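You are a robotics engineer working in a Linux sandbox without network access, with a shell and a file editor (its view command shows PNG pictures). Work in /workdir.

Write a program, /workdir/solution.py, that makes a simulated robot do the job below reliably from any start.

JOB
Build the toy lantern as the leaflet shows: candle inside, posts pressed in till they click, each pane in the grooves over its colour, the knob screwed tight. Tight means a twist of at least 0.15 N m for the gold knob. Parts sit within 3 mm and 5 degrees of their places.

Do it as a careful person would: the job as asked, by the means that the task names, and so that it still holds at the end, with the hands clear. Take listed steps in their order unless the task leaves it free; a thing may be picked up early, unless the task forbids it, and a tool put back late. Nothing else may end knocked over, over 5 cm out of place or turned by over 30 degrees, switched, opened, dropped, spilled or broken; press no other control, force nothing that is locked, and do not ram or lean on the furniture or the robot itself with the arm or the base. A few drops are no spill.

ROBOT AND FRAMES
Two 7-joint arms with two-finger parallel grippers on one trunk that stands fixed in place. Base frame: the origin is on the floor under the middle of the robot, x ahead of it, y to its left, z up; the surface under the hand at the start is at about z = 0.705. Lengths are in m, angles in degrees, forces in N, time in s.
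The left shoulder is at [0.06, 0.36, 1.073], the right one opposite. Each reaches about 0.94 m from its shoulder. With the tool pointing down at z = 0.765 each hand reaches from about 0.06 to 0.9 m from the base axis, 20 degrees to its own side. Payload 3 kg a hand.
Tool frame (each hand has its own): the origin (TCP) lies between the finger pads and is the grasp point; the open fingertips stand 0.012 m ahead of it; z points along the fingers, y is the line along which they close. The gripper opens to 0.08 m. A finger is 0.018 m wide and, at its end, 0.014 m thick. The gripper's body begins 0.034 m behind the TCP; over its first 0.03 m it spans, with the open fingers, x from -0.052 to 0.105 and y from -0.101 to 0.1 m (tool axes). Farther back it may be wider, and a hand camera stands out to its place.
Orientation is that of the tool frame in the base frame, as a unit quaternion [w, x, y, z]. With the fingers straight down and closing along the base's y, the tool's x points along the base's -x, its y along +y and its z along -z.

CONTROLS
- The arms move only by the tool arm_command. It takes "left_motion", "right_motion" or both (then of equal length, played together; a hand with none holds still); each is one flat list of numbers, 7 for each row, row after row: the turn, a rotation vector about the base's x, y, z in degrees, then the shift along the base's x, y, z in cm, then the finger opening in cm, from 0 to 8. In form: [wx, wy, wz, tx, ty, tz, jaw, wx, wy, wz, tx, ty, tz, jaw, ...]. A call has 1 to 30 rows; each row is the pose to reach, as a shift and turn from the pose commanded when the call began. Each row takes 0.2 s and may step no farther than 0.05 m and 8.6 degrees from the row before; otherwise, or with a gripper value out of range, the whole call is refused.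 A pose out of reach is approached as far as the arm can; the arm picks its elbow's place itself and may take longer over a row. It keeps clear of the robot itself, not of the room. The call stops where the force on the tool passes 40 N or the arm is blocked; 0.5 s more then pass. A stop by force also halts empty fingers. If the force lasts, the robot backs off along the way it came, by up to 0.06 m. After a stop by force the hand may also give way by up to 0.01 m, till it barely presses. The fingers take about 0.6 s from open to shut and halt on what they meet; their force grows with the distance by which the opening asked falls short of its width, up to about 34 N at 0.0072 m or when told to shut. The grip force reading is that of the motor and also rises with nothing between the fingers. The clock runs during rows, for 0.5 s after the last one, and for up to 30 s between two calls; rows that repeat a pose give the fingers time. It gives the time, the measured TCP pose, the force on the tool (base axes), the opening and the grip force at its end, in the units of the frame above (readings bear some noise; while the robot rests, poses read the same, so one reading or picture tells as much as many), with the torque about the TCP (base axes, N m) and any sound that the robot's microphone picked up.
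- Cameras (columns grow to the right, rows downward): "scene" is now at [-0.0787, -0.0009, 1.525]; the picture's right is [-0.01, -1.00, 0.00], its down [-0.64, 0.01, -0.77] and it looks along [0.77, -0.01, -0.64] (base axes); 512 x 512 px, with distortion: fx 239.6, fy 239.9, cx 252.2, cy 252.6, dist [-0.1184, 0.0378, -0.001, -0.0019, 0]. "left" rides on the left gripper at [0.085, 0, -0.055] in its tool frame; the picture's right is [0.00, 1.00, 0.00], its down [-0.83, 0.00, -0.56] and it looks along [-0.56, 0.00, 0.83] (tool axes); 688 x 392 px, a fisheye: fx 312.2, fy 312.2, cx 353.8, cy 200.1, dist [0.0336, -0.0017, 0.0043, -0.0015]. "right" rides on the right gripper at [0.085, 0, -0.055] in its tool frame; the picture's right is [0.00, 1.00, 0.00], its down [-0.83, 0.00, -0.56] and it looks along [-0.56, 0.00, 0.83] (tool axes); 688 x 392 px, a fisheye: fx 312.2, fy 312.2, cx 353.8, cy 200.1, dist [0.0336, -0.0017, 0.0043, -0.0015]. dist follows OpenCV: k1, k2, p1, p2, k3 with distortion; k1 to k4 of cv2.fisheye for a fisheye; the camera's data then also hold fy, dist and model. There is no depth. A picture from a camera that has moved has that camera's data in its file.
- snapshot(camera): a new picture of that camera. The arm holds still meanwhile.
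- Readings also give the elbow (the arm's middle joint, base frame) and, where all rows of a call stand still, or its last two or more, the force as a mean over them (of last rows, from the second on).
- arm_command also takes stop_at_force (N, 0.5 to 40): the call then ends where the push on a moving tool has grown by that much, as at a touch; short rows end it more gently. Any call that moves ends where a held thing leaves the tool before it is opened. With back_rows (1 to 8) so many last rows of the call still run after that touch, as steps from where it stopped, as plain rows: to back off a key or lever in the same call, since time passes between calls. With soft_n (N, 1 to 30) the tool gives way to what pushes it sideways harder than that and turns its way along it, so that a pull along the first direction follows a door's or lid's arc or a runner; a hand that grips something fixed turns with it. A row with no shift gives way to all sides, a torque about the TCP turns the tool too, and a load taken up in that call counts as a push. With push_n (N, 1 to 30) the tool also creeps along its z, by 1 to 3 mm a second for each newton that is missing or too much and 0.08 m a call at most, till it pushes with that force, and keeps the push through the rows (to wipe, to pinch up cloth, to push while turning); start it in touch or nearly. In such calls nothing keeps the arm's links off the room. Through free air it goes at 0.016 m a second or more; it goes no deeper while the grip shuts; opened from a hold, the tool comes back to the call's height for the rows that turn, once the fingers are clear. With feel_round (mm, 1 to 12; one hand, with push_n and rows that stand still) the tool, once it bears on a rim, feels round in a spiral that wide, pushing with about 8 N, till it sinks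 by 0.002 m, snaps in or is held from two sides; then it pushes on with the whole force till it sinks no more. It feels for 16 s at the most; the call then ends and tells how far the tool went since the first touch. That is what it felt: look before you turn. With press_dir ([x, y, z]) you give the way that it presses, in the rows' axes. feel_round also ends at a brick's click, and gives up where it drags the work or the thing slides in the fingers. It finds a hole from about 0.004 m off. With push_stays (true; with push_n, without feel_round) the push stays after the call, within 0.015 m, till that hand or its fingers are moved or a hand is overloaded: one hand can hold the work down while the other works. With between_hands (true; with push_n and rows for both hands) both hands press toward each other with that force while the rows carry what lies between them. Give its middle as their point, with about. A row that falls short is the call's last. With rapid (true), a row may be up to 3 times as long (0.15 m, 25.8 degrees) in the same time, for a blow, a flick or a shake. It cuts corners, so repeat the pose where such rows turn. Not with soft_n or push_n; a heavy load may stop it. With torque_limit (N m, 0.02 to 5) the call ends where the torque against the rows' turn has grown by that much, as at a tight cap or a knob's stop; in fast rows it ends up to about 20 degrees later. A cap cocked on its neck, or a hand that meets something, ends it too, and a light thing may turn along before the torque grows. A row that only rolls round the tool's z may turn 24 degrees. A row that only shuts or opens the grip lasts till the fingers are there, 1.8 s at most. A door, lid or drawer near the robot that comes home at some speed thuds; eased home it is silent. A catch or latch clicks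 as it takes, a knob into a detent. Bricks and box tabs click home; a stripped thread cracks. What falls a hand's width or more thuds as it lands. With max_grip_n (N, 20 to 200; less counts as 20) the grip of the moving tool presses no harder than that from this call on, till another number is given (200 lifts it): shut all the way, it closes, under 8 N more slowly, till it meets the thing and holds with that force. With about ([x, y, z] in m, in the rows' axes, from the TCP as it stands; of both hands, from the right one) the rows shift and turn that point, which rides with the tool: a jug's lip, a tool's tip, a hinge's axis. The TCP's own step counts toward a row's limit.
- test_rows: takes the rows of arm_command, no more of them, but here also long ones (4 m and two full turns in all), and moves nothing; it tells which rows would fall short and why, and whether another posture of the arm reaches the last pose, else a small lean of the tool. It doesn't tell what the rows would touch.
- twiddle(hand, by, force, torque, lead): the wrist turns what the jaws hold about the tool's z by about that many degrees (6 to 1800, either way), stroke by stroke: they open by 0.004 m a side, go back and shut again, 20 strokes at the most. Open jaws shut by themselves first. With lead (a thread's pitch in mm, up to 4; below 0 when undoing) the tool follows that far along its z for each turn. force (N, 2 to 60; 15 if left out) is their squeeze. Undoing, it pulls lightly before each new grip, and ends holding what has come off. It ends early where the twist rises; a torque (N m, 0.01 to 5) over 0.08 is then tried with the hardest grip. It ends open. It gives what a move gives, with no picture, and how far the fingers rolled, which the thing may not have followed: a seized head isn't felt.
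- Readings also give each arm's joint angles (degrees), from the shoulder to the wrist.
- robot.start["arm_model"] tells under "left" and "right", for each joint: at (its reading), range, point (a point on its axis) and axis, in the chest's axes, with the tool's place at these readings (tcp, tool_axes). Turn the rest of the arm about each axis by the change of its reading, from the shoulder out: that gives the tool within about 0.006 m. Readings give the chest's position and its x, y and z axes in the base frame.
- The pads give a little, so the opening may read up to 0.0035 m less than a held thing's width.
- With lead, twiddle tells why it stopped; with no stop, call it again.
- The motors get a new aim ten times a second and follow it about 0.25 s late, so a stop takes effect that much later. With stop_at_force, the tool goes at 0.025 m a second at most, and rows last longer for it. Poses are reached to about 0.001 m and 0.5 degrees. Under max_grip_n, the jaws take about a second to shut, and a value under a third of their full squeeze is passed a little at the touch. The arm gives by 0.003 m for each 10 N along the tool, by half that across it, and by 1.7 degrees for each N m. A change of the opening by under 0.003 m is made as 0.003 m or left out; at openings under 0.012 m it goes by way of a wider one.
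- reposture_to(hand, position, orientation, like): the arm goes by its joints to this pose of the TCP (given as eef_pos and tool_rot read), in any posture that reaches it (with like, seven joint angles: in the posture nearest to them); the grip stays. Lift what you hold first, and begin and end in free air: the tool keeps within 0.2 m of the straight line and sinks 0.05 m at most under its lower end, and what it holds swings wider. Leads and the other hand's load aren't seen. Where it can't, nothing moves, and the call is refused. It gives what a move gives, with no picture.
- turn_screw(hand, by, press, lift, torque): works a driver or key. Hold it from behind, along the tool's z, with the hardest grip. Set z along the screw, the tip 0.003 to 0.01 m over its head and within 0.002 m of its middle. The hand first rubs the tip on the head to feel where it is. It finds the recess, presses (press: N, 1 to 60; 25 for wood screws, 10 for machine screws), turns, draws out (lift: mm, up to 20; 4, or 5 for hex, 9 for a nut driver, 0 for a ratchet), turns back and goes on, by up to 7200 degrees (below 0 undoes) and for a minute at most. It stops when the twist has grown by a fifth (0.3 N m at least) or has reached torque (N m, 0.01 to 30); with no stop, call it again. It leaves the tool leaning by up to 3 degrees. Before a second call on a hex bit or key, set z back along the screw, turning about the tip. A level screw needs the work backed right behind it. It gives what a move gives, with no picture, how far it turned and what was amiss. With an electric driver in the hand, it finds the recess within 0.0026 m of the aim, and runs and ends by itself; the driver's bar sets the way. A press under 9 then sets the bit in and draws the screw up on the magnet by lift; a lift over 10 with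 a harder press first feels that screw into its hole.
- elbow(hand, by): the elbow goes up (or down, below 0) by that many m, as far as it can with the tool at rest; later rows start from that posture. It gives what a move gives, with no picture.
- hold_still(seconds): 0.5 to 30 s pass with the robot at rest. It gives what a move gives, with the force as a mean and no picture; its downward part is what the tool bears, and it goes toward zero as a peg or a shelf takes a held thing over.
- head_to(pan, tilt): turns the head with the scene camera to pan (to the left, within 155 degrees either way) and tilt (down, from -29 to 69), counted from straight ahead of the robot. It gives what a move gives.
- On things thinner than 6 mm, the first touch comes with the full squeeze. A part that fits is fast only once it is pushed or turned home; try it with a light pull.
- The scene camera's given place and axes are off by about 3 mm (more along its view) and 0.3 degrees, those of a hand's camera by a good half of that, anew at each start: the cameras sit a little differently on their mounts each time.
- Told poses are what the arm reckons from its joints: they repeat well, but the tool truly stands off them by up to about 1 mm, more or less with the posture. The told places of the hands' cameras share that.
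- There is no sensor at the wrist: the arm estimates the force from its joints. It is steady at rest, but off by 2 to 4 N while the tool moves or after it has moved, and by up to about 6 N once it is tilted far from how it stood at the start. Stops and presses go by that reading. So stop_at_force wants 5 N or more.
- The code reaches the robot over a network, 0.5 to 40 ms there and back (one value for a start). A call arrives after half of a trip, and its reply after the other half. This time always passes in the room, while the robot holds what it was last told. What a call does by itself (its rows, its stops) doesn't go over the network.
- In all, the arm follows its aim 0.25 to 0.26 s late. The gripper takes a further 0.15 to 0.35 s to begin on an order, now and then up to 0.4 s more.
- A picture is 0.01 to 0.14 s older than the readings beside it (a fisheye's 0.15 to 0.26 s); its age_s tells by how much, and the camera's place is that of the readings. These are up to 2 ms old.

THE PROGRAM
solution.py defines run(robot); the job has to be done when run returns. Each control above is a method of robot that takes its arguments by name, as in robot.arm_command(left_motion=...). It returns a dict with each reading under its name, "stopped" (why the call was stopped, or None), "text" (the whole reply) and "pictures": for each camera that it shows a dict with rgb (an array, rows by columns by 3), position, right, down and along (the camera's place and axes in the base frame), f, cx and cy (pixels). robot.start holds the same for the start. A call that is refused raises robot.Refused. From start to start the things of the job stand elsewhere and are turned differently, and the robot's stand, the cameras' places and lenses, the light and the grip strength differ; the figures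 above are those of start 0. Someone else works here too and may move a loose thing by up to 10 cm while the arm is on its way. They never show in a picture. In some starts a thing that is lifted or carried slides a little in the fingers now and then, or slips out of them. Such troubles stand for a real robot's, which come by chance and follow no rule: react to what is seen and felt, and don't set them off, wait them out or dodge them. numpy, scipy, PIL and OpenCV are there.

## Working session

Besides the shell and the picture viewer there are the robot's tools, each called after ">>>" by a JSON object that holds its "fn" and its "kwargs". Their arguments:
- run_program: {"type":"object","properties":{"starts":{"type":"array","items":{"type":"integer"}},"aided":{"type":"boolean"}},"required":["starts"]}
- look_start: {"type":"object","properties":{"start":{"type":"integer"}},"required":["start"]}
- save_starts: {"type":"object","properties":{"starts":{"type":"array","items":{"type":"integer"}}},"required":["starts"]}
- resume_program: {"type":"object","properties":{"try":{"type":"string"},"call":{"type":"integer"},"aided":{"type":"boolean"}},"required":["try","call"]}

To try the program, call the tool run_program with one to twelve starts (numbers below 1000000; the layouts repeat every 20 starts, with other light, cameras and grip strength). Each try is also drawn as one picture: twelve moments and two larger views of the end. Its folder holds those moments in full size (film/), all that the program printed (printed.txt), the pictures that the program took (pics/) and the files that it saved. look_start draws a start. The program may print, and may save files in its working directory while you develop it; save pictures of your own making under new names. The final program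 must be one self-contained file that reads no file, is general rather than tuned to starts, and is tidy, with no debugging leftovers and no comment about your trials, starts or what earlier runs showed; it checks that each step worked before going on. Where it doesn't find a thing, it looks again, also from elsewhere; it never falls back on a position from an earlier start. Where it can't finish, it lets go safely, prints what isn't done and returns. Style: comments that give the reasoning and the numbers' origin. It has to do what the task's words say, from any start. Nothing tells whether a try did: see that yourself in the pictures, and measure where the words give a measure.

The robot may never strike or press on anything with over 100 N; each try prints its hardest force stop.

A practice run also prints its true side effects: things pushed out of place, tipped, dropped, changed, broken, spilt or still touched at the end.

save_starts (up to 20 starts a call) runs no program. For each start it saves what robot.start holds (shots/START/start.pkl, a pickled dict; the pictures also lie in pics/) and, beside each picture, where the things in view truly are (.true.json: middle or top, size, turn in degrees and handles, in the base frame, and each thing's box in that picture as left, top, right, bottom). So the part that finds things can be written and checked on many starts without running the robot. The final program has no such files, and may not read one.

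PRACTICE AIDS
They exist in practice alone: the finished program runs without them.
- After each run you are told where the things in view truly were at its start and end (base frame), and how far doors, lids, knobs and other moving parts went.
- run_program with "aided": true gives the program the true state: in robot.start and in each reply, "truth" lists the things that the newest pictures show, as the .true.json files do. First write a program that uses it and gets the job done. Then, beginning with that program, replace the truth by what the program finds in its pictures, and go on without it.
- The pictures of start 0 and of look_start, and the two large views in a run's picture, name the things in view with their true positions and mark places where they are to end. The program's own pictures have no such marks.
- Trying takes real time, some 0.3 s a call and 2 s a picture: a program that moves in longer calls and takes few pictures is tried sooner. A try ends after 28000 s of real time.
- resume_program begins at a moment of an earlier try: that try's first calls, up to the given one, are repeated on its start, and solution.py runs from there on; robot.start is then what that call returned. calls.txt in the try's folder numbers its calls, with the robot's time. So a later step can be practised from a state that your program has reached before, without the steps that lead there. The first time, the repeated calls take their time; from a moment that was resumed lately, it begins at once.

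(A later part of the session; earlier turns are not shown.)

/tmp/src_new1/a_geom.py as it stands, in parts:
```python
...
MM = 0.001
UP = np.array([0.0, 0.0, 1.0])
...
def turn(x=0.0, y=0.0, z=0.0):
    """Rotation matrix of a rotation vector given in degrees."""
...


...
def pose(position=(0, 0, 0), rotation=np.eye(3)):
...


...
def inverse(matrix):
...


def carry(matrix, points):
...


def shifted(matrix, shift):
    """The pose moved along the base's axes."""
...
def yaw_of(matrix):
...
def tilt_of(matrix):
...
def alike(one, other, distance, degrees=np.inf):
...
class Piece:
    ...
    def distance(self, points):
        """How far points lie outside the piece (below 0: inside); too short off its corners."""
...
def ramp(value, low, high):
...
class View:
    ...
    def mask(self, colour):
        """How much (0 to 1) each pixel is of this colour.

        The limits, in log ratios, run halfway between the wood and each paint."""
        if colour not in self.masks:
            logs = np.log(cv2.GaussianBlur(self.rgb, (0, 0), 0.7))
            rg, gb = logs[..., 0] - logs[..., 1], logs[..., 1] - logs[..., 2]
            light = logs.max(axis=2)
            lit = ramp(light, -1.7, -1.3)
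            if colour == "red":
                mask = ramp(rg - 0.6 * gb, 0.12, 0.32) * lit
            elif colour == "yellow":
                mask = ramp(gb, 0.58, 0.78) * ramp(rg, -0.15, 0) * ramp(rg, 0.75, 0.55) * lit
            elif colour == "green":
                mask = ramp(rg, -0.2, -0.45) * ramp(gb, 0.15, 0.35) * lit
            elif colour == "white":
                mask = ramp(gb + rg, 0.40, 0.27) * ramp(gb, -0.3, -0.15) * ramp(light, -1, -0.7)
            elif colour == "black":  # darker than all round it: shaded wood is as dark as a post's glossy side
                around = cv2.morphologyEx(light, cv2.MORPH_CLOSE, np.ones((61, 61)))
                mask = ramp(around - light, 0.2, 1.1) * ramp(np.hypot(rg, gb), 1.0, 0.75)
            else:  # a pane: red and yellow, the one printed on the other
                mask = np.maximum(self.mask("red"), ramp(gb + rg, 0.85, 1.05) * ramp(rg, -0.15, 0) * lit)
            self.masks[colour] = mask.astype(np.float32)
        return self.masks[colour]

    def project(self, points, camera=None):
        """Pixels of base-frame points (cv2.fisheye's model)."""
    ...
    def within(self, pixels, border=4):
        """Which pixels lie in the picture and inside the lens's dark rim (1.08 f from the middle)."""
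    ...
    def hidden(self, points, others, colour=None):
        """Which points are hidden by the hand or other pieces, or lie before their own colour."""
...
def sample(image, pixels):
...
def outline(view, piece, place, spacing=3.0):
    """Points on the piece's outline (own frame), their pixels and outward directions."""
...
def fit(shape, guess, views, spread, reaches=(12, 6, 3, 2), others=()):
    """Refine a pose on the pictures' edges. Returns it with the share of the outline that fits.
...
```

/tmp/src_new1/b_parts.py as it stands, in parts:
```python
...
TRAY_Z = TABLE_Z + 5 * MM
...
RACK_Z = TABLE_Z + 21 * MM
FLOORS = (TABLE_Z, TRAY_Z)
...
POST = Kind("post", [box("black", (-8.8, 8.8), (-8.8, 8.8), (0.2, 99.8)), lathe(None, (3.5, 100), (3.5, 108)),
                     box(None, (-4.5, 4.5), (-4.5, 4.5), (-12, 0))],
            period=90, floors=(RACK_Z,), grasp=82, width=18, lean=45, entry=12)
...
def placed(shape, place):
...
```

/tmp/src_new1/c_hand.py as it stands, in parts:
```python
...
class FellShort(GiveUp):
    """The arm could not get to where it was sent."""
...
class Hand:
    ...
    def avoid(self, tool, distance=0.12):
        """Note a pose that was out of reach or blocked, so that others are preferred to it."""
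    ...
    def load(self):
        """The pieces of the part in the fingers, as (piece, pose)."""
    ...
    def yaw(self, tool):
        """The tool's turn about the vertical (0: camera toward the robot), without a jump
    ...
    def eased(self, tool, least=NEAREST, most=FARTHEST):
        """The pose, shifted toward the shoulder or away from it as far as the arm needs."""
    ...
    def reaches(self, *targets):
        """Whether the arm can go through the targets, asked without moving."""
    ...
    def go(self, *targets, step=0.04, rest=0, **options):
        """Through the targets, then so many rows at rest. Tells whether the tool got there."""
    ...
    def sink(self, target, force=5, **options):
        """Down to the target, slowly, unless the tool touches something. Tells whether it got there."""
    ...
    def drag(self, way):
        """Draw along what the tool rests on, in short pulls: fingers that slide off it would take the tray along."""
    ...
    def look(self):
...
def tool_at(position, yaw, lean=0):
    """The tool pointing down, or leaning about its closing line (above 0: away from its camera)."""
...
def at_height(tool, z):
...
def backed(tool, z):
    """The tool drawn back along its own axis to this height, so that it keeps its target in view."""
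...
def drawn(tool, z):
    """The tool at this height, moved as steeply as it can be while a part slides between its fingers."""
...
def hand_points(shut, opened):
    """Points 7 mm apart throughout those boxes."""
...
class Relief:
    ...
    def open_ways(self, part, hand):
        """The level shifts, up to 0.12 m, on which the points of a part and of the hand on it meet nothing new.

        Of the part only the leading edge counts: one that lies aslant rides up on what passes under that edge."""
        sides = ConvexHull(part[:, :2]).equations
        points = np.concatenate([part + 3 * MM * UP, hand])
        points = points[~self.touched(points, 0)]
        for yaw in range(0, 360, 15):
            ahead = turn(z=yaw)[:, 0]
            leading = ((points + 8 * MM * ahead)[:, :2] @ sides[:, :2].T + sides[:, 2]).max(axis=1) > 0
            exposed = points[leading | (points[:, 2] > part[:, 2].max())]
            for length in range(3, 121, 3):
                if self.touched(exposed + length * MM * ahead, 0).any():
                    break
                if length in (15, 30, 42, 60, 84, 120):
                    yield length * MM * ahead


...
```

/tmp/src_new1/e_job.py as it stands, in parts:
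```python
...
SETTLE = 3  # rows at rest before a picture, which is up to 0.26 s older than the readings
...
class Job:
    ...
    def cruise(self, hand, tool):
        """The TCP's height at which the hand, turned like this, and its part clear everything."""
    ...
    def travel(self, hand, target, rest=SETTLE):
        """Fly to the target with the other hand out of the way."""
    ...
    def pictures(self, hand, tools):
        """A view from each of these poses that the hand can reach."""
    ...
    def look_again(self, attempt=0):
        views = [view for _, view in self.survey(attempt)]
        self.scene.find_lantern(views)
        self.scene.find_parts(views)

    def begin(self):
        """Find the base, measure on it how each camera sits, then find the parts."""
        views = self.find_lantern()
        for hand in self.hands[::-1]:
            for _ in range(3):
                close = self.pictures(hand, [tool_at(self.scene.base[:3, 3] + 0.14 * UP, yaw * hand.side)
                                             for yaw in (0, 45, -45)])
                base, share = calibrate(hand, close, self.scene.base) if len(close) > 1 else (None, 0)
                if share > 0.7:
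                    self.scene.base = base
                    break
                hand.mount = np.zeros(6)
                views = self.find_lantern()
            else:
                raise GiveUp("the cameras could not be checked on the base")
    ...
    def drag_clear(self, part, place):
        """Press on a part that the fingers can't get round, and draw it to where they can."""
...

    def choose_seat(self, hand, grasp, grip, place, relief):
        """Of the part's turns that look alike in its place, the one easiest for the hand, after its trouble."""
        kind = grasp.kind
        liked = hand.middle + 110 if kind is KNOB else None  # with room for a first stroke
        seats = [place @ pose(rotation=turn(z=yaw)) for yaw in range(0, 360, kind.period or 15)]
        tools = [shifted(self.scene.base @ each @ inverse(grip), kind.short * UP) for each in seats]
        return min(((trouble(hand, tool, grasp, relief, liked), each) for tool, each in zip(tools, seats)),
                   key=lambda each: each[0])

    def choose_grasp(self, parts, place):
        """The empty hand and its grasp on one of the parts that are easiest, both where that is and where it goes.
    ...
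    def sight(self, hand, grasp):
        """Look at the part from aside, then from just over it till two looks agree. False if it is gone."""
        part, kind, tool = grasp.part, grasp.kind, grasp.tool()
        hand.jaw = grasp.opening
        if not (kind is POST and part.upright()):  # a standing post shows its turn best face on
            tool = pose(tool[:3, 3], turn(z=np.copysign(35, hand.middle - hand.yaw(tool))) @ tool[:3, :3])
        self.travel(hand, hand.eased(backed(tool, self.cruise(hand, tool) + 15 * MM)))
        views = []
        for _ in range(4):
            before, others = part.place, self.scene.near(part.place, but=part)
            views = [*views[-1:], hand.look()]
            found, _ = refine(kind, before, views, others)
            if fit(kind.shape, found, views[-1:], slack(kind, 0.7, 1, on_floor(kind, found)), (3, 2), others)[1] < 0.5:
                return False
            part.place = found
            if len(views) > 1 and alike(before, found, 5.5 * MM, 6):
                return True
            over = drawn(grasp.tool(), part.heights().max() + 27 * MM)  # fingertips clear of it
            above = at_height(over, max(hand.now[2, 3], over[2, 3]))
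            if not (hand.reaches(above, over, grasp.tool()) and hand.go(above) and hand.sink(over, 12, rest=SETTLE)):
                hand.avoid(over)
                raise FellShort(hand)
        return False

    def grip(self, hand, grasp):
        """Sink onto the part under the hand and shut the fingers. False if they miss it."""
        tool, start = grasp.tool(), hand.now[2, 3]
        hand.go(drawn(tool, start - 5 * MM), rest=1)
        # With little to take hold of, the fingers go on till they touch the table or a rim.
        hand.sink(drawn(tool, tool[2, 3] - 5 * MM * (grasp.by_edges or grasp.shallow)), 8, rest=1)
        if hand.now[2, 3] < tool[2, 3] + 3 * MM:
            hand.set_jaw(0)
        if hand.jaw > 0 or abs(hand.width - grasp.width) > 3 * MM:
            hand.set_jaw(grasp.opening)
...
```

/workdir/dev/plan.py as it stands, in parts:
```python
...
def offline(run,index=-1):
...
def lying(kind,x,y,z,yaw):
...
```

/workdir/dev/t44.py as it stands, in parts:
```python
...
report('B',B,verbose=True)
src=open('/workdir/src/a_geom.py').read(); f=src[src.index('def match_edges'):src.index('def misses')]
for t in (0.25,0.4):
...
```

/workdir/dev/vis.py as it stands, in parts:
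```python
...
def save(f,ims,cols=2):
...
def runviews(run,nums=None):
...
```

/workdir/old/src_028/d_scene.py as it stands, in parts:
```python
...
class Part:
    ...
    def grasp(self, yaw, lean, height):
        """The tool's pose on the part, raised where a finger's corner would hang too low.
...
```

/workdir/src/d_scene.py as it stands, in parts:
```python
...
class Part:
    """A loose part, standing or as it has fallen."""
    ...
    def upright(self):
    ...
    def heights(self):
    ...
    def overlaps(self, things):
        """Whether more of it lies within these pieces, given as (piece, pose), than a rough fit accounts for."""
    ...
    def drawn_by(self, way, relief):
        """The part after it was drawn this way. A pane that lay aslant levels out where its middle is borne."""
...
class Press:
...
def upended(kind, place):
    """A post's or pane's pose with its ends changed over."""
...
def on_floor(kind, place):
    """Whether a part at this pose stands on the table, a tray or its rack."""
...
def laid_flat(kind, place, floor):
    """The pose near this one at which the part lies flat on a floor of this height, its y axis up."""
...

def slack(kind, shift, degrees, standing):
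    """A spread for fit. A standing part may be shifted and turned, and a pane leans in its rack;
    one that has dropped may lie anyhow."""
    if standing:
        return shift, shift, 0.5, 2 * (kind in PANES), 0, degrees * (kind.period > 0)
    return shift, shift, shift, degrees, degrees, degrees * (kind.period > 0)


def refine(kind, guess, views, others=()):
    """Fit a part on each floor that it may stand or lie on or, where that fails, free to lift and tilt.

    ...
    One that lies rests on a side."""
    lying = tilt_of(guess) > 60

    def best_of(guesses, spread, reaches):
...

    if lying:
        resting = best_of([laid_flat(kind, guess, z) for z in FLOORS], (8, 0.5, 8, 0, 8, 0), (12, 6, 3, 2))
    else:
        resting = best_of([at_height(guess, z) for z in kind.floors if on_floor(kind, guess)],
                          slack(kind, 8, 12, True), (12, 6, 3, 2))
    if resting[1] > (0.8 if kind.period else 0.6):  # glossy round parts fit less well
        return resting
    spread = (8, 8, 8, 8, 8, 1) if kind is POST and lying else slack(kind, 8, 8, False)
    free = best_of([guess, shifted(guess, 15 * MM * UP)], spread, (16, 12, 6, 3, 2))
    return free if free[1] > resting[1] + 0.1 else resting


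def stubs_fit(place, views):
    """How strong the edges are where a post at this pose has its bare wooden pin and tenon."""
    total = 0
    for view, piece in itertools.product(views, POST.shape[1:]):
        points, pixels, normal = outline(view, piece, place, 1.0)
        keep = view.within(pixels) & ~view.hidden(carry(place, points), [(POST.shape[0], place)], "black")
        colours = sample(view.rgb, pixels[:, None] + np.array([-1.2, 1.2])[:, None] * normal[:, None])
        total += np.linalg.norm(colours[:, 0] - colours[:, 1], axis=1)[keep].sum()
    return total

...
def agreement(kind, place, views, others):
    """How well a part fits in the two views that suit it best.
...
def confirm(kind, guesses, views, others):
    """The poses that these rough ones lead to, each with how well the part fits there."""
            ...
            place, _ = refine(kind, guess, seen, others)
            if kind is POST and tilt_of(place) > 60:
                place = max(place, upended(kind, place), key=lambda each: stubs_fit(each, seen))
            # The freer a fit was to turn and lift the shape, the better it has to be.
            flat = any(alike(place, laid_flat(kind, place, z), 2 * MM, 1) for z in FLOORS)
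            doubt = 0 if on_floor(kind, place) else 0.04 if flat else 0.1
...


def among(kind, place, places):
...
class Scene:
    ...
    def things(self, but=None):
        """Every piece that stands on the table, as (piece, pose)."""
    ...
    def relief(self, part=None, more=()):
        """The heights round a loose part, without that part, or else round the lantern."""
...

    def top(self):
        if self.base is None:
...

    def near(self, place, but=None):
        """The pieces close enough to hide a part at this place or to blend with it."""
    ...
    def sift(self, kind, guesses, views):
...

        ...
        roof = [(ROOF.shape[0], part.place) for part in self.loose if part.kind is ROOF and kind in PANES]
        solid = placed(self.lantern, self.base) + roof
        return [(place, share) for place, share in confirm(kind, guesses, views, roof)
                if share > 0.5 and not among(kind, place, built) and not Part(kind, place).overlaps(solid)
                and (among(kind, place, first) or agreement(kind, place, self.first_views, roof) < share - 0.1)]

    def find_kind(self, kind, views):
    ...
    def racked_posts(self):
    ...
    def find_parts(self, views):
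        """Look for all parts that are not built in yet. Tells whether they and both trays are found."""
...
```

```bash
cd /workdir; cat runs/052_start544/printed.txt; awk '/> build_in/{n++} {a[n]=a[n] "\n" $0} END{print a[n-1]; print a[n]}' runs/052_start544/log.txt | awk '/> survey/{s=1} /< find_parts/{s=0} !s' | sed -E 's/ (red pane|yellow pane|square roof|bead|round roof|knob)\[.*//; s/ G [0-9.]+ E [0-9]+ J.*//' | grep -v -E '^> (look|find|surv)|fit sight' | cut -c1-200 | sed -n '18,400p' | grep -E '^[<>]|refine|NOREACH|snap|tilt|reach' | cut -c1-190 | head -90
```

```text
The post slipped out of the fingers.
The post is not seen in its place: looking for it.
The post slipped out of the fingers.
The post is not seen in its place: looking for it.
The post is put back.
Not finished: the right arm can't get to where it is needed. Not built in: post, post, red pane, red pane, yellow pane, yellow pane, square roof, bead, round roof, knob.
The post is put back.
    c151 t225 l [663.2 155.5 967.1 -0.1 0.4 -85.8] F 0.6 -0.6 -2.5 Tz 0.01 w 25.8   T[-21, 8, 193] tilt 0
> trace left post 
< find_parts True post[672.1 136.1 725.9 0.0 0.0 -87.3] post[563.0 231.2 719.0 -0.0 0.0 147.0]FALLEN post[656.7 177.0 735.7 -2.8 -8.6 -110.8]FALLEN
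> fetch post 
> sight left post
   refine post [45] [672.8 135.7 726.1 0.0 0.0 -86.8] d [0.5 0.7 0.2 0.0 0.0 0.5] 0.88
   refine post [45, 46] [671.7 135.6 725.3 0.0 0.0 -87.0] d [0.0 -1.1 -0.8 0.0 0.0 -0.2] 0.94
< sight True 
> grip left post
< grip True 
> lift left 
    c190 t294 l [671.0 135.9 831.3 -0.2 0.1 3.2] F -0.2 -0.2 -4.6 Tz -0.14 w 17.9   T[0, -1, 33] tilt 0
> aim left 
    c192 t297 l [630.1 -80.5 966.2 0.3 0.0 11.7] F -1.0 -1.6 -1.7 Tz -0.05 w 17.9   T[0, -1, 33] tilt 0
    c195 t299 l [628.9 -80.1 852.9 -0.1 -0.1 12.5] F 1.4 -1.4 -1.2 Tz -0.07 w 17.9   T[0, -1, 33] tilt 0
> enter left 
    c197 t301 l [628.1 -80.0 825.3 0.4 0.4 12.5] F 1.2 -1.4 -2.4 Tz 0.03 w 17.9   T[0, 0, 33] tilt 0
    c198 t302 l [629.1 -80.0 824.9 -0.1 -0.1 12.5] F 0.5 -0.6 -3.1 Tz -0.08 w 17.9   T[0, -1, 33] tilt 0
    c199 t304 l [629.1 -80.5 821.1 -0.1 -0.1 12.5] F 0.8 1.0 -1.7 Tz 0.1 w 17.9 row 4 (left hand): TOUCH  T[0, 0, 33] tilt 0
< enter True 
> press_home left 
< press_home True 
> let_go left
> trace left post 
> inspect left post 
< inspect -0.3 
< trace -0.3 
> build_in post 
> fetch post 
> sight left post
   refine post [50] [564.1 232.1 713.9 -0.0 0.0 146.6] d [-0.5 -5.1 1.3 0.0 -0.4 0.0] 0.94
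   refine post [50, 51] [562.9 232.5 718.3 -0.0 0.0 146.5] d [1.2 4.5 -0.4 0.0 -0.1 0.0] 0.87
< sight True 
> grip left post
< grip True 
> lift left 
    c216 t328 l [586.7 268.9 748.0 -0.3 -0.2 56.3] F -0.7 -1.7 -3.4 Tz -0.11 w 17.5   T[-7, 0, 5] tilt 90
> hand_on left 
    c218 t332 l [578.4 203.4 966.4 6.0 -20.8 16.0] F -0.2 -0.6 -3.1 Tz -0.06 w 17.5   T[-8, -1, 5] tilt 112
    c219 t335 l [561.5 89.9 967.9 -48.9 -34.4 -55.1] F 1.0 0.3 -3.5 Tz -0.11 w 17.5   T[-8, -1, 4] tilt 150
    c220 t340 l [550.5 0.5 966.7 83.5 58.8 0.0] F 4.4 5.4 0.3 Tz -0.12 w 17.5   T[-8, 0, 5] tilt 180
> grip right post
< grip True 
> aim right 
    c238 t363 r [711.1 -63.0 966.0 0.0 -0.3 12.3] F -0.9 -0.6 -0.2 Tz 0.06 w 17.9   T[0, 0, 30] tilt 180
    c241 t365 r [712.0 -63.7 854.0 -0.0 0.1 12.4] F 1.2 -1.2 -0.3 Tz 0.01 w 17.9   T[0, 0, 30] tilt 180
> enter right 
    c243 t368 r [712.0 -63.8 826.0 -0.0 0.1 11.9] F 0.1 -0.3 -0.4 Tz -0.03 w 17.9   T[0, 0, 30] tilt 180
    c244 t369 r [711.0 -63.9 825.3 -0.0 0.1 11.8] F -0.1 -0.5 0.1 Tz 0.01 w 17.9   T[0, 0, 30] tilt 180
    c245 t371 r [711.6 -63.4 810.9 -0.1 -0.4 11.3] F 0.8 -1.3 0.6 Tz 0.03 w 17.9 row 9 (right hand): TOUCH  T[1, 1, 30] tilt 180
< enter True 
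> press_home right 
    c246 t374 r [712.2 -62.8 810.7 -0.1 -0.5 11.3] F -1.3 -2.6 11.1 Tz 0.03 w 17.9   T[0, 0, 30] tilt 180
    c247 t376 r [713.0 -63.1 810.9 0.2 -0.7 11.4] F -3.4 -2.4 20.6 Tz 0.06 w 17.9   T[1, 0, 30] tilt 179
    c248 t378 r [715.1 -62.1 807.0 0.2 -1.1 11.4] F -3.0 -4.8 29.9 Tz 0.01 w 17.9   T[3, 1, 26] tilt 178
< press_home False 
> holds_fast right 
    c249 t379 r [712.4 -63.0 806.9 0.2 -0.6 11.4] F 1.4 -0.1 2.0 Tz -0.02 w 17.9   T[2, 0, 26] tilt 179
    c250 t380 r [714.3 -62.3 812.5 -0.0 -0.9 11.7] F 0.4 -0.3 -1.7 Tz -0.08 w 17.9   T[2, 0, 25] tilt 179
< holds_fast False 
> aim right 
    c253 t383 r [711.5 -63.5 966.9 0.0 -0.1 11.7] F 0.4 -0.4 -0.6 Tz -0.06 w 17.9   T[2, 0, 26] tilt 178
    c256 t385 r [713.4 -64.1 851.1 0.0 -0.1 11.7] F -0.2 0.6 0.0 Tz 0.09 w 17.9   T[1, 0, 26] tilt 178
> enter right 
    c258 t387 r [713.5 -63.6 822.5 0.0 -0.1 12.2] F 0.6 -0.8 -1.2 Tz -0.02 w 17.9   T[2, 0, 25] tilt 178
    c259 t388 r [714.9 -62.6 821.4 0.0 -0.5 11.7] F 0.3 -0.4 -0.8 Tz -0.03 w 17.9   T[1, 0, 26] tilt 179
    c260 t391 r [714.6 -63.1 806.9 0.0 -0.5 11.7] F 0.9 -0.4 0.5 Tz 0.09 w 17.9 row 9 (right hand): TOUCH  T[2, 0, 26] tilt 179
< enter True 
> press_home right 
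    c261 t393 r [715.2 -63.0 807.1 -0.1 -0.2 11.8] F -4.0 -3.1 13.3 Tz 0.13 w 17.9   T[1, 0, 26] tilt 178
    c262 t395 r [715.5 -62.9 807.0 -0.1 -0.4 11.8] F -4.9 -4.4 19.5 Tz 0.17 w 17.9   T[2, 0, 26] tilt 178
    c263 t397 r [716.0 -62.5 807.1 0.0 -0.3 11.8] F -7.8 -5.1 30.4 Tz 0.19 w 17.9   T[2, 0, 26] tilt 178
< press_home False 
> holds_fast right 
    c264 t398 r [714.8 -63.0 807.1 0.0 -0.3 11.8] F 1.2 -1.2 0.0 Tz 0.12 w 17.9   T[2, 0, 26] tilt 178
    c265 t400 r [715.9 -62.8 813.2 0.0 -0.3 11.8] F 0.6 -1.2 -0.7 Tz -0.08 w 17.9   T[2, 0, 26] tilt 178
< holds_fast False 
> aim right 
    c268 t402 r [711.7 -63.6 963.8 0.0 -0.3 11.8] F 0.2 -1.4 -1.2 Tz -0.09 w 17.9   T[2, 0, 26] tilt 178
    c271 t404 r [714.3 -64.1 849.4 0.0 -0.3 11.8] F 0.4 -2.3 -0.1 Tz 0.0 w 17.9   T[1, 0, 25] tilt 178
> enter right 
    c273 t406 r [712.3 -62.9 822.4 0.1 -0.9 12.3] F 0.6 -0.2 -0.7 Tz 0.12 w 17.9   T[2, 0, 25] tilt 179
    c274 t407 r [712.4 -64.1 821.6 0.1 -0.9 12.3] F 0.2 -0.3 -0.9 Tz 0.11 w 17.9   T[2, 0, 26] tilt 179
    c275 t410 r [711.6 -63.5 807.0 0.1 -0.9 12.3] F 0.1 -0.7 3.5 Tz 0.11 w 17.9   T[2, 0, 26] tilt 179
< enter True 
> press_home right 
    c276 t412 r [712.2 -63.2 807.0 0.1 -0.6 12.3] F -3.5 -3.0 12.2 Tz 0.13 w 17.9   T[2, 0, 26] tilt 179
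    c277 t414 r [712.4 -63.1 807.0 0.1 -0.7 12.3] F -5.1 -4.8 20.7 Tz 0.16 w 17.9   T[2, 0, 26] tilt 179
    c278 t416 r [713.2 -62.9 807.1 0.2 -0.7 12.4] F -7.5 -6.6 29.7 Tz 0.19 w 17.9   T[2, 0, 26] tilt 179
< press_home False 
```

```bash
cd /workdir; python3 - <<'E'
import re
s=open('src/a_geom.py').read()
s=s.replace('''            elif colour == "black":  # darker than all round it: shaded wood is as dark as a post's glossy side
                around = cv2.morphologyEx(light, cv2.MORPH_CLOSE, np.ones((61, 61)))
                mask = ramp(around - light, 0.2, 1.1) * ramp(np.hypot(rg, gb), 1.0, 0.75)''','''            elif colour == "black":  # darker and bluer than all round it: shaded wood is as dark as a post's glossy side
                around = cv2.morphologyEx(light, cv2.MORPH_CLOSE, np.ones((61, 61)))
                mask = ramp(around - light - gb, -0.15, 1.1) * ramp(np.hypot(rg, gb), 1.0, 0.75)''')
open('src/a_geom.py','w').write(s)
E
cp -r src old/src_052
cat > dev/t56.py <<'E'
# which end is the tenon?
exec(open('/workdir/dev/plan.py').read())
ims=[]
for run,P,ns in [d for d in pickle.load(open('dev/lying.pkl','rb')) if d[0][:3]>'026']:
    trays=sum(offline(run).scene.trays.values(),[]); V=list(runviews(run,ns).values()); S=[v for v in V if v.eye[2]>1.03]; C=[v for v in V if v.eye[2]<1.03]
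    if len(S)<2: continue
    Q,s=fit(POST.shape,P,S,(8,0,8,0,8,0),others=trays); e=(inverse(P)@Q@POST.middle)[2,3]*1e3-50
    if e<-2: Q=upended(POST,Q)
    r=lambda Q,V: round(stubs_fit(Q,V)/(stubs_fit(upended(POST,Q),V)+1e-9),2)
    print(run,round(e,1),'survey',r(Q,S),'close',[(round(v.eye[2]*1e3),r(fit(POST.shape,Q,[v],(1,0,1,0,1,0),(3,2),trays)[0],[v])) for v in C])
    v=min(V,key=lambda v:np.linalg.norm(v.eye-Q[:3,3]) if v.eye[2]>.9 else 9)
    g=np.dstack(np.meshgrid(np.linspace(-.02,.02,80),[0],np.linspace(-.03,.13,320),indexing='ij')[0:3]).reshape(80,3,320) if 0 else np.stack(np.meshgrid(np.linspace(-.02,.02,80),[0],np.linspace(-.03,.13,320),indexing='ij'),-1)[:,0]
    ims.append(np.clip(sample(v.rgb,v.project(carry(Q,g)))**.8*150,0,255).astype(np.uint8))
save('/tmp/c.png',ims,4)
E
python3 dev/t56.py
```

```text
027_start228 -0.9 survey 2.3 close [(937, np.float32(1.1)), (916, np.float32(1.13))]
031_start243 -0.5 survey 2.51 close [(934, np.float32(1.43)), (916, np.float32(0.7)), (1019, np.float32(5.22))]
031_start243 0.7 survey 2.66 close [(1021, np.float32(3.46)), (934, np.float32(3.82)), (950, np.float32(3.64))]
031_start243 0.2 survey 1.88 close [(937, np.float32(3.93)), (803, np.float32(5.89))]
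031_start243 0.3 survey 1.87 close [(937, np.float32(2.86)), (805, np.float32(6.14)), (808, np.float32(4.61))]
031_start246 -0.3 survey 3.56 close [(932, np.float32(3.23)), (914, np.float32(2.18))]
031_start246 0.4 survey 2.19 close [(936, np.float32(1.39)), (815, np.float32(1.69))]
031_start252 -0.4 survey 1.65 close [(937, np.float32(2.95)), (817, np.float32(3.07)), (810, np.float32(3.22)), (810, np.float32(3.75))]
031_start252 0.5 survey 1.59 close [(937, np.float32(4.0)), (812, np.float32(3.25)), (810, np.float32(3.29))]
031_start252 0.6 survey 1.62 close [(962, np.float32(1.5)), (859, np.float32(5.69)), (937, np.float32(2.85)), (851, np.float32(3.14))]
031_start252 0.4 survey 1.47 close [(983, np.float32(1.97)), (941, np.float32(4.37))]
052_start540 -0.7 survey 2.92 close [(1019, np.float32(2.88)), (933, np.float32(0.76)), (937, np.float32(2.32))]
052_start541 0.7 survey 1.44 close [(975, np.float32(0.47)), (861, np.float32(0.0))]
052_start541 0.2 survey 1.63 close [(937, np.float32(2.04)), (811, np.float32(4.67))]
052_start541 1.0 survey 2.2 close [(937, np.float32(1.9)), (810, np.float32(3.29))]
052_start543 1.4 survey 2.33 close [(939, np.float32(4.09)), (807, np.float32(2.7))]
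052_start543 0.2 survey 2.07 close [(940, np.float32(3.58)), (812, np.float32(4.12))]
052_start543 0.2 survey 2.08 close [(961, np.float32(1.9)), (812, np.float32(3.53)), (939, np.float32(3.04)), (812, np.float32(0.98))]
052_start543 0.5 survey 2.49 close [(940, np.float32(2.4)), (813, np.float32(0.93))]
052_start544 0.3 survey 1.07 close [(936, np.float32(2.48)), (918, np.float32(3.01)), (1021, np.float32(1.25)), (911, np.float32(0.51))]
052_start544 -4.2 survey 0.76 close [(939, np.float32(2.81)), (918, np.float32(3.66)), (1024, np.float32(0.6)), (910, np.float32(0.56))]
052_start547 -0.3 survey 1.61 close [(1019, np.float32(8.78)), (932, np.float32(4.78))]
052_start547 -0.5 survey 2.04 close [(937, np.float32(2.56)), (849, np.float32(3.59)), (835, np.float32(2.3))]
052_start548 0.3 survey 1.52 close [(935, np.float32(3.76)), (915, np.float32(0.45))]
052_start548 0.1 survey 2.27 close [(935, np.float32(5.25)), (833, np.float32(1.52)), (807, np.float32(8.52))]
052_start548 -0.0 survey 2.68 close [(936, np.float32(5.27)), (880, np.float32(2.36))]
052_start548 0.5 survey 2.55 close [(936, np.float32(4.85)), (877, np.float32(2.54))]
052_start549 -1.0 survey 1.93 close [(936, np.float32(2.95))]
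```

View /tmp/c.png

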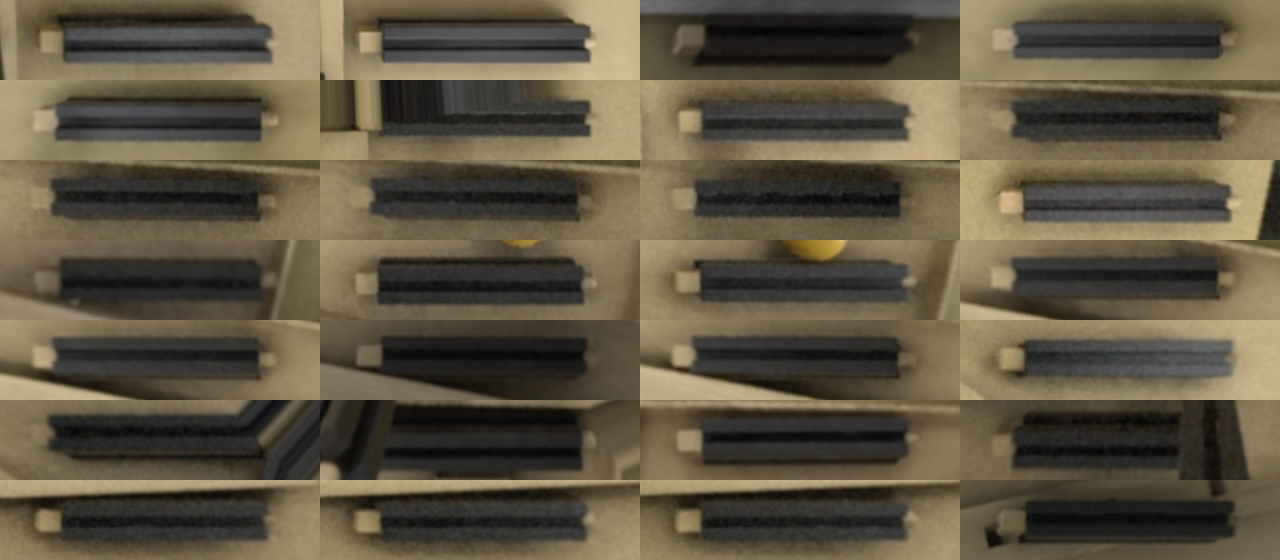

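```bash
cd /workdir; python3 - <<'E'
def sub(f,a,b):
    s=open(f).read(); assert s.count(a)==1,(f,a,s.count(a)); open(f,'w').write(s.replace(a,b))
d,e,c='src/d_scene.py','src/e_job.py','src/c_hand.py'
sub(d,'''    if lying:
        resting = best_of([laid_flat(kind, guess, z) for z in FLOORS], (8, 0.5, 8, 0, 8, 0), (12, 6, 3, 2))
    else:
        resting = best_of([at_height(guess, z) for z in kind.floors if on_floor(kind, guess)],
                          slack(kind, 8, 12, True), (12, 6, 3, 2))
    if resting[1] > (0.8 if kind.period else 0.6):  # glossy round parts fit less well
        return resting
    spread = (8, 8, 8, 8, 8, 1) if kind is POST and lying else slack(kind, 8, 8, False)
    free = best_of([guess, shifted(guess, 15 * MM * UP)], spread, (16, 12, 6, 3, 2))
    return free if free[1] > resting[1] + 0.1 else resting


def stubs_fit(place, views):
    """How strong the edges are where a post at this pose has its bare wooden pin and tenon."""
    total = 0
    for view, piece in itertools.product(views, POST.shape[1:]):
        points, pixels, normal = outline(view, piece, place, 1.0)
        keep = view.within(pixels) & ~view.hidden(carry(place, points), [(POST.shape[0], place)], "black")
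''','''    if lying:
        place, share = best_of(lying_flat(kind, guess), (8, 0, 8, 0, 8, 0), (12, 6, 3, 2))
    else:
        place, share = best_of([at_height(guess, z) for z in kind.floors if on_floor(kind, guess)],
                               slack(kind, 8, 12, True), (12, 6, 3, 2))
    if share < (0.6 if not kind.period else 0.9 if lying else 0.8):  # glossy round parts fit less well
        spread = (8, 8, 8, 8, 8, 1) if kind is POST and lying else slack(kind, 8, 8, False)
        free = best_of([guess, shifted(guess, 15 * MM * UP)], spread, (16, 12, 6, 3, 2))
        place, share = free if free[1] > share + 0.1 else (place, share)
    if kind is POST and lying:
        place = max(place, upended(kind, place), key=lambda each: stubs_fit(each, views, others))
    return place, share


def stubs_fit(place, views, others):
    """How strong the edges are where a post at this pose has its bare wooden pin and tenon."""
    total = 0
    for view, piece in itertools.product(views, POST.shape[1:]):
        points, pixels, normal = outline(view, piece, place, 1.0)
        keep = view.within(pixels) & ~view.hidden(carry(place, points), [(POST.shape[0], place), *others], "black")
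''')
sub(d,'''def slack(kind,''','''def lying_flat(kind, place):
    """The same for every floor that it may lie on."""
    return [laid_flat(kind, place, floor) for floor in sorted({*FLOORS, *kind.floors})]


def slack(kind,''')
sub(d,'''            if kind is POST and tilt_of(place) > 60:
                place = max(place, upended(kind, place), key=lambda each: stubs_fit(each, seen))
''','')
sub(d,"any(alike(place, laid_flat(kind, place, z), 2 * MM, 1) for z in FLOORS)","any(alike(place, each, MM, 1) for each in lying_flat(kind, place))")
sub(d,'''        solid = placed(self.lantern, self.base) + roof
        return [(place, share) for place, share in confirm(kind, guesses, views, roof)
                if share > 0.5 and not among(kind, place, built) and not Part(kind, place).overlaps(solid)
                and (among(kind, place, first) or agreement(kind, place, self.first_views, roof) < share - 0.1)]
''','''        solid, others = placed(self.lantern, self.base) + roof, sum(self.trays.values(), roof)
        return [(place, share) for place, share in confirm(kind, guesses, views, others)
                if share > 0.5 and not among(kind, place, built) and not Part(kind, place).overlaps(solid)
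                and (among(kind, place, first) or agreement(kind, place, self.first_views, others) < share - 0.1)]
''')
sub(e,'''        self.scene.find_parts(views)

    def begin''','''        self.scene.find_parts(views)
        for part in [part for part in self.scene.loose if not on_floor(part.kind, part.place)]:
            self.study(part)

    def study(self, part):
        """Look closely at a fallen part, from three sides: one picture doesn't tell how high it lies."""
        spot = (part.place @ part.kind.middle)[:2, 3]
        hand = min(self.hands, key=lambda each: (bool(each.holds), -each.side * spot[1]))
        height = self.cruise(hand, tool_at(UP, 0)) + 15 * MM
        views = self.pictures(hand, [hand.eased(tool_at([*spot, height], yaw * hand.side)) for yaw in (-80, -20, 40)])
        if len(views) > 1:
            part.place, share = refine(part.kind, part.place, views, self.scene.near(part.place, but=part))
            if share < 0.45:
                self.scene.loose.remove(part)

    def begin''')
sub(e,'''        """Look at the part from aside, then from just over it till two looks agree. False if it is gone."""
        part, kind, tool = grasp.part, grasp.kind, grasp.tool()
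        hand.jaw = grasp.opening
        if not (kind is POST and part.upright()):  # a standing post shows its turn best face on
            tool = pose(tool[:3, 3], turn(z=np.copysign(35, hand.middle - hand.yaw(tool))) @ tool[:3, :3])
        self.travel(hand, hand.eased(backed(tool, self.cruise(hand, tool) + 15 * MM)))
        views = []
        for _ in range(4):
            before, others = part.place, self.scene.near(part.place, but=part)
            views = [*views[-1:], hand.look()]
            found, _ = refine(kind, before, views, others)
            if fit(kind.shape, found, views[-1:], slack(kind, 0.7, 1, on_floor(kind, found)), (3, 2), others)[1] < 0.5:
                return False
            part.place = found
            if len(views) > 1 and alike(before, found, 5.5 * MM, 6):
                return True
            over = drawn(grasp.tool(), part.heights().max() + 27 * MM)  # fingertips clear of it
            above = at_height(over, max(hand.now[2, 3], over[2, 3]))
            if not (hand.reaches(above, over, grasp.tool()) and hand.go(above) and hand.sink(over, 12, rest=SETTLE)):
                hand.avoid(over)
                raise FellShort(hand)
        return False
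''','''        """Look at the part from aside, then from just over it till two looks agree. False if it is gone.

        A fallen part has been studied already: the hand only goes over it."""
        part, kind, tool = grasp.part, grasp.kind, grasp.tool()
        hand.jaw, standing = grasp.opening, on_floor(kind, part.place)
        if standing and kind is not POST:  # a post shows its turn best face on
            tool = pose(tool[:3, 3], turn(z=np.copysign(35, hand.middle - hand.yaw(tool))) @ tool[:3, :3])
        self.travel(hand, hand.eased(backed(tool, self.cruise(hand, tool) + 15 * MM)))
        if not standing:
            self.hover(hand, grasp)
            return True
        views = []
        for _ in range(4):
            before, others = part.place, self.scene.near(part.place, but=part)
            views = [*views[-1:], hand.look()]
            found, _ = refine(kind, before, views, others)
            if fit(kind.shape, found, views[-1:], slack(kind, 0.7, 1, on_floor(kind, found)), (3, 2), others)[1] < 0.5:
                return False
            part.place = found
            if len(views) > 1 and alike(before, found, 5.5 * MM, 6):
                return True
            self.hover(hand, grasp)
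        return False

    def hover(self, hand, grasp):
        """Bring the hand over the part, with the fingertips 15 mm clear of it."""
        over = drawn(grasp.tool(), grasp.part.heights().max() + 27 * MM)
        above = at_height(over, max(hand.now[2, 3], over[2, 3]))
        if not (hand.reaches(above, over, grasp.tool()) and hand.go(above) and hand.sink(over, 12, rest=SETTLE)):
            hand.avoid(over)
            raise FellShort(hand)
''')
sub(c,"if length in (15, 30, 42, 60, 84, 120):","if length in (6, 9, 12, 15, 21, 30, 42, 60, 84, 120):")
E
sed -i 's/stubs_fit(Q,V)/stubs_fit(Q,V,[])/; s/stubs_fit(upended(POST,Q),V)/stubs_fit(upended(POST,Q),V,[])/' dev/t56.py
cat > dev/t57.py <<'E'
# coverage of the grasp/drag planner for posts lying flat round the rack
exec(open('/workdir/dev/plan.py').read())
import time
rng=np.random.default_rng(int(sys.argv[1])); res={}
def plan(job,part,place):
    s=job.scene; out=[]
    for k in range(4):
        h,g=job.choose_grasp([part],place)
        if g: return out+[('shallow' if g.shallow else 'direct' if not g.handed_on else 'deep')]
        ways=[]
        job.sight=lambda *a:True
        for h in job.hands: h.sink=h.go=lambda *a,**k:0; h.drag=ways.append
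        job.drag_clear(part,place)
        if not ways: return out+['NOWAY' if part not in s.loose else 'NOPRESS']
        part=Part(POST,shifted(part.place,ways[0])); s.loose.append(part); out.append(f'drag{np.linalg.norm(ways[0])*1e3:.0f}')
    return out+['FAIL']
for i in range(int(sys.argv[2])):
    run=f'046_start53{rng.integers(10)}'; job=offline(run,int(rng.integers(1,5))); s=job.scene
    posts=s.racked_posts(); s.loose.remove(posts[0]); row=s.trays[1][0][1]; solid=[t for t in s.things()]
    zone=rng.choice(['gap','main','rack'],p=[.5,.45,.05])
    while True:
        x={'gap':rng.uniform(29,61),'main':rng.uniform(-110,-29),'rack':rng.uniform(-15,15)}[zone]
        mid=row@pose([x*MM,rng.uniform(-110,110)*MM,0],turn(z=rng.uniform(0,360))@turn(x=90))
        P=laid_flat(POST,mid@inverse(POST.middle),RACK_Z if zone=='rack' else TRAY_Z); pts=carry(P,np.concatenate([POST.cloud,POST.points]))
        if min(pc.distance(carry(inverse(at),pts)).min() for pc,at in solid)>0: break
    part=Part(POST,P); s.loose.append(part); t=time.time(); r=plan(job,part,s.todo[0][1])
    rel=inverse(row)@P@POST.middle
    res[(str(zone),r[-1],len(r)-1)]=res.get((str(zone),r[-1],len(r)-1),0)+1
    if r[-1].isupper() or len(r)>2: print(run,len(posts)-1,zone,(rel[:2,3]*1e3).round(),round(yaw_of(rel)),r,f'{time.time()-t:.0f}s',flush=True)
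print(sorted(res.items()))
E
(python3 dev/t57.py 1 30 > /tmp/o1 & python3 dev/t57.py 2 30 > /tmp/o2; wait); cat /tmp/o1 /tmp/o2
```

```text
046_start532 2 main [-49.  -3.] -7 ['NOPRESS'] 0s
046_start538 2 gap [43. 29.] -12 ['NOPRESS'] 0s
046_start530 1 gap [ 44. -25.] -9 ['NOPRESS'] 0s
046_start531 3 gap [ 37. -84.] -12 ['NOPRESS'] 0s
046_start531 0 gap [ 50. -91.] 169 ['drag15', 'drag6', 'drag9', 'drag30', 'FAIL'] 11s
046_start536 2 gap [ 53. -62.] 8 ['drag9', 'drag9', 'shallow'] 4sTraceback (most recent call last):
  File "/workdir/dev/t57.py", line 18, in <module>
    run=f'046_start53{rng.integers(10)}'; job=offline(run,int(rng.integers(1,5))); s=job.scene
                                              ~~~~~~~^^^^^^^^^^^^^^^^^^^^^^^^^^^^
  File "<string>", line 6, in offline
IndexError: list index out of range
Traceback (most recent call last):
  File "/workdir/dev/t57.py", line 18, in <module>
    run=f'046_start53{rng.integers(10)}'; job=offline(run,int(rng.integers(1,5))); s=job.scene
                                              ~~~~~~~^^^^^^^^^^^^^^^^^^^^^^^^^^^^
  File "<string>", line 6, in offline
IndexError: list index out of range
```

```bash
cd /workdir; sed -i "s/run=f'046_start53{rng.integers(10)}'; job=offline(run,int(rng.integers(1,5)))/run=f'046_start53{rng.choice([0,1,2,4,5,6,7,8,9])}'; job=offline(run,4)/" dev/t57.py; (python3 dev/t57.py 1 40 > /tmp/o1 & python3 dev/t57.py 2 40 > /tmp/o2; wait); cat /tmp/o1 /tmp/o2
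```

```text
046_start538 0 gap [44. 26.] 12 ['drag6', 'drag60', 'drag6', 'drag15', 'FAIL'] 11s
046_start530 0 gap [51. 34.] 2 ['drag15', 'drag84', 'shallow'] 9s
046_start537 0 gap [ 49. -66.] 170 ['drag12', 'drag6', 'drag42', 'drag9', 'FAIL'] 12s
[(('gap', 'FAIL', 4), 2), (('gap', 'shallow', 0), 2), (('gap', 'shallow', 1), 13), (('gap', 'shallow', 2), 1), (('main', 'deep', 0), 16), (('rack', 'deep', 0), 6)]
046_start537 0 gap [ 43. -50.] 171 ['drag6', 'drag21', 'shallow'] 7s
046_start534 0 gap [43. 71.] 173 ['drag6', 'drag15', 'shallow'] 7s
046_start537 0 gap [ 42. -83.] 163 ['drag6', 'drag12', 'drag12', 'drag9', 'FAIL'] 5s
046_start531 0 gap [ 44. -45.] 166 ['drag12', 'drag120', 'drag30', 'drag30', 'FAIL'] 8s
046_start530 0 gap [49. 22.] -8 ['drag6', 'drag42', 'shallow'] 8s
[(('gap', 'FAIL', 4), 2), (('gap', 'shallow', 0), 3), (('gap', 'shallow', 1), 11), (('gap', 'shallow', 2), 3), (('main', 'deep', 0), 14), (('main', 'deep', 1), 2), (('rack', 'deep', 0), 5)]
```

```bash
cd /workdir; python3 - <<'E'
def sub(f,a,b):
    s=open(f).read(); assert s.count(a)==1,(f,a,s.count(a)); open(f,'w').write(s.replace(a,b))
d,e,c='src/d_scene.py','src/e_job.py','src/c_hand.py'
s=open(e).read()
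i,j=s.index("        scene.loose.remove(part)\n        ways = relief"),s.index("    def choose_seat")
s=s[:i]+'''        scene.loose.remove(part)
        spot, cloud = press.tool()[:3, 3], part.cloud()
        # A post that meets something with one end swings round under the fingers, and goes on.
        middle = cloud[np.linalg.norm(cloud - spot, axis=1) < 30 * MM]
        for points in (cloud, middle) if part.kind is POST else (cloud,):
            ways = relief.open_ways(points, carry(press.tool(), hand_points(press.width, press.opening)))
            ends = [part.drawn_by(way, relief) for way in ways if scene.on_table(spot + way, spot)]
            if grasp := self.choose_grasp(ends, place)[1]:
                break
        if ends:
            end, start = grasp.part if grasp else ends[len(ends) // 2], hand.now[2, 3]
            hand.sink(shifted(press.tool(), -5 * MM * UP))
            hand.drag(((end.place - part.place) @ part.kind.middle)[:3, 3] * [1, 1, 0])
            hand.go(at_height(hand.now, start), step=8 * MM)

'''+s[j:]
open(e,'w').write(s)
sub(d,'''    def top(self):''','''    def on_table(self, point, known):
        """Between the trays' corners and a point known to be on it, there is surely table; beyond may be its edge."""
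        corners = np.vstack([known, *(carry(place, piece.points) for piece, place in sum(self.trays.values(), []))])
        return np.all(((corners.min(axis=0) - MM < point) & (point < corners.max(axis=0) + MM))[:2])

    def top(self):''')
E
(python3 dev/t57.py 1 40 > /tmp/o1 & python3 dev/t57.py 2 40 > /tmp/o2; wait); cat /tmp/o1 /tmp/o2
```

```text
[(('gap', 'shallow', 0), 2), (('gap', 'shallow', 1), 16), (('main', 'deep', 0), 16), (('rack', 'deep', 0), 6)]
046_start530 0 gap [49. 22.] -8 ['drag6', 'drag30', 'shallow'] 12s
[(('gap', 'shallow', 0), 3), (('gap', 'shallow', 1), 15), (('gap', 'shallow', 2), 1), (('main', 'deep', 0), 14), (('main', 'deep', 1), 2), (('rack', 'deep', 0), 5)]
```

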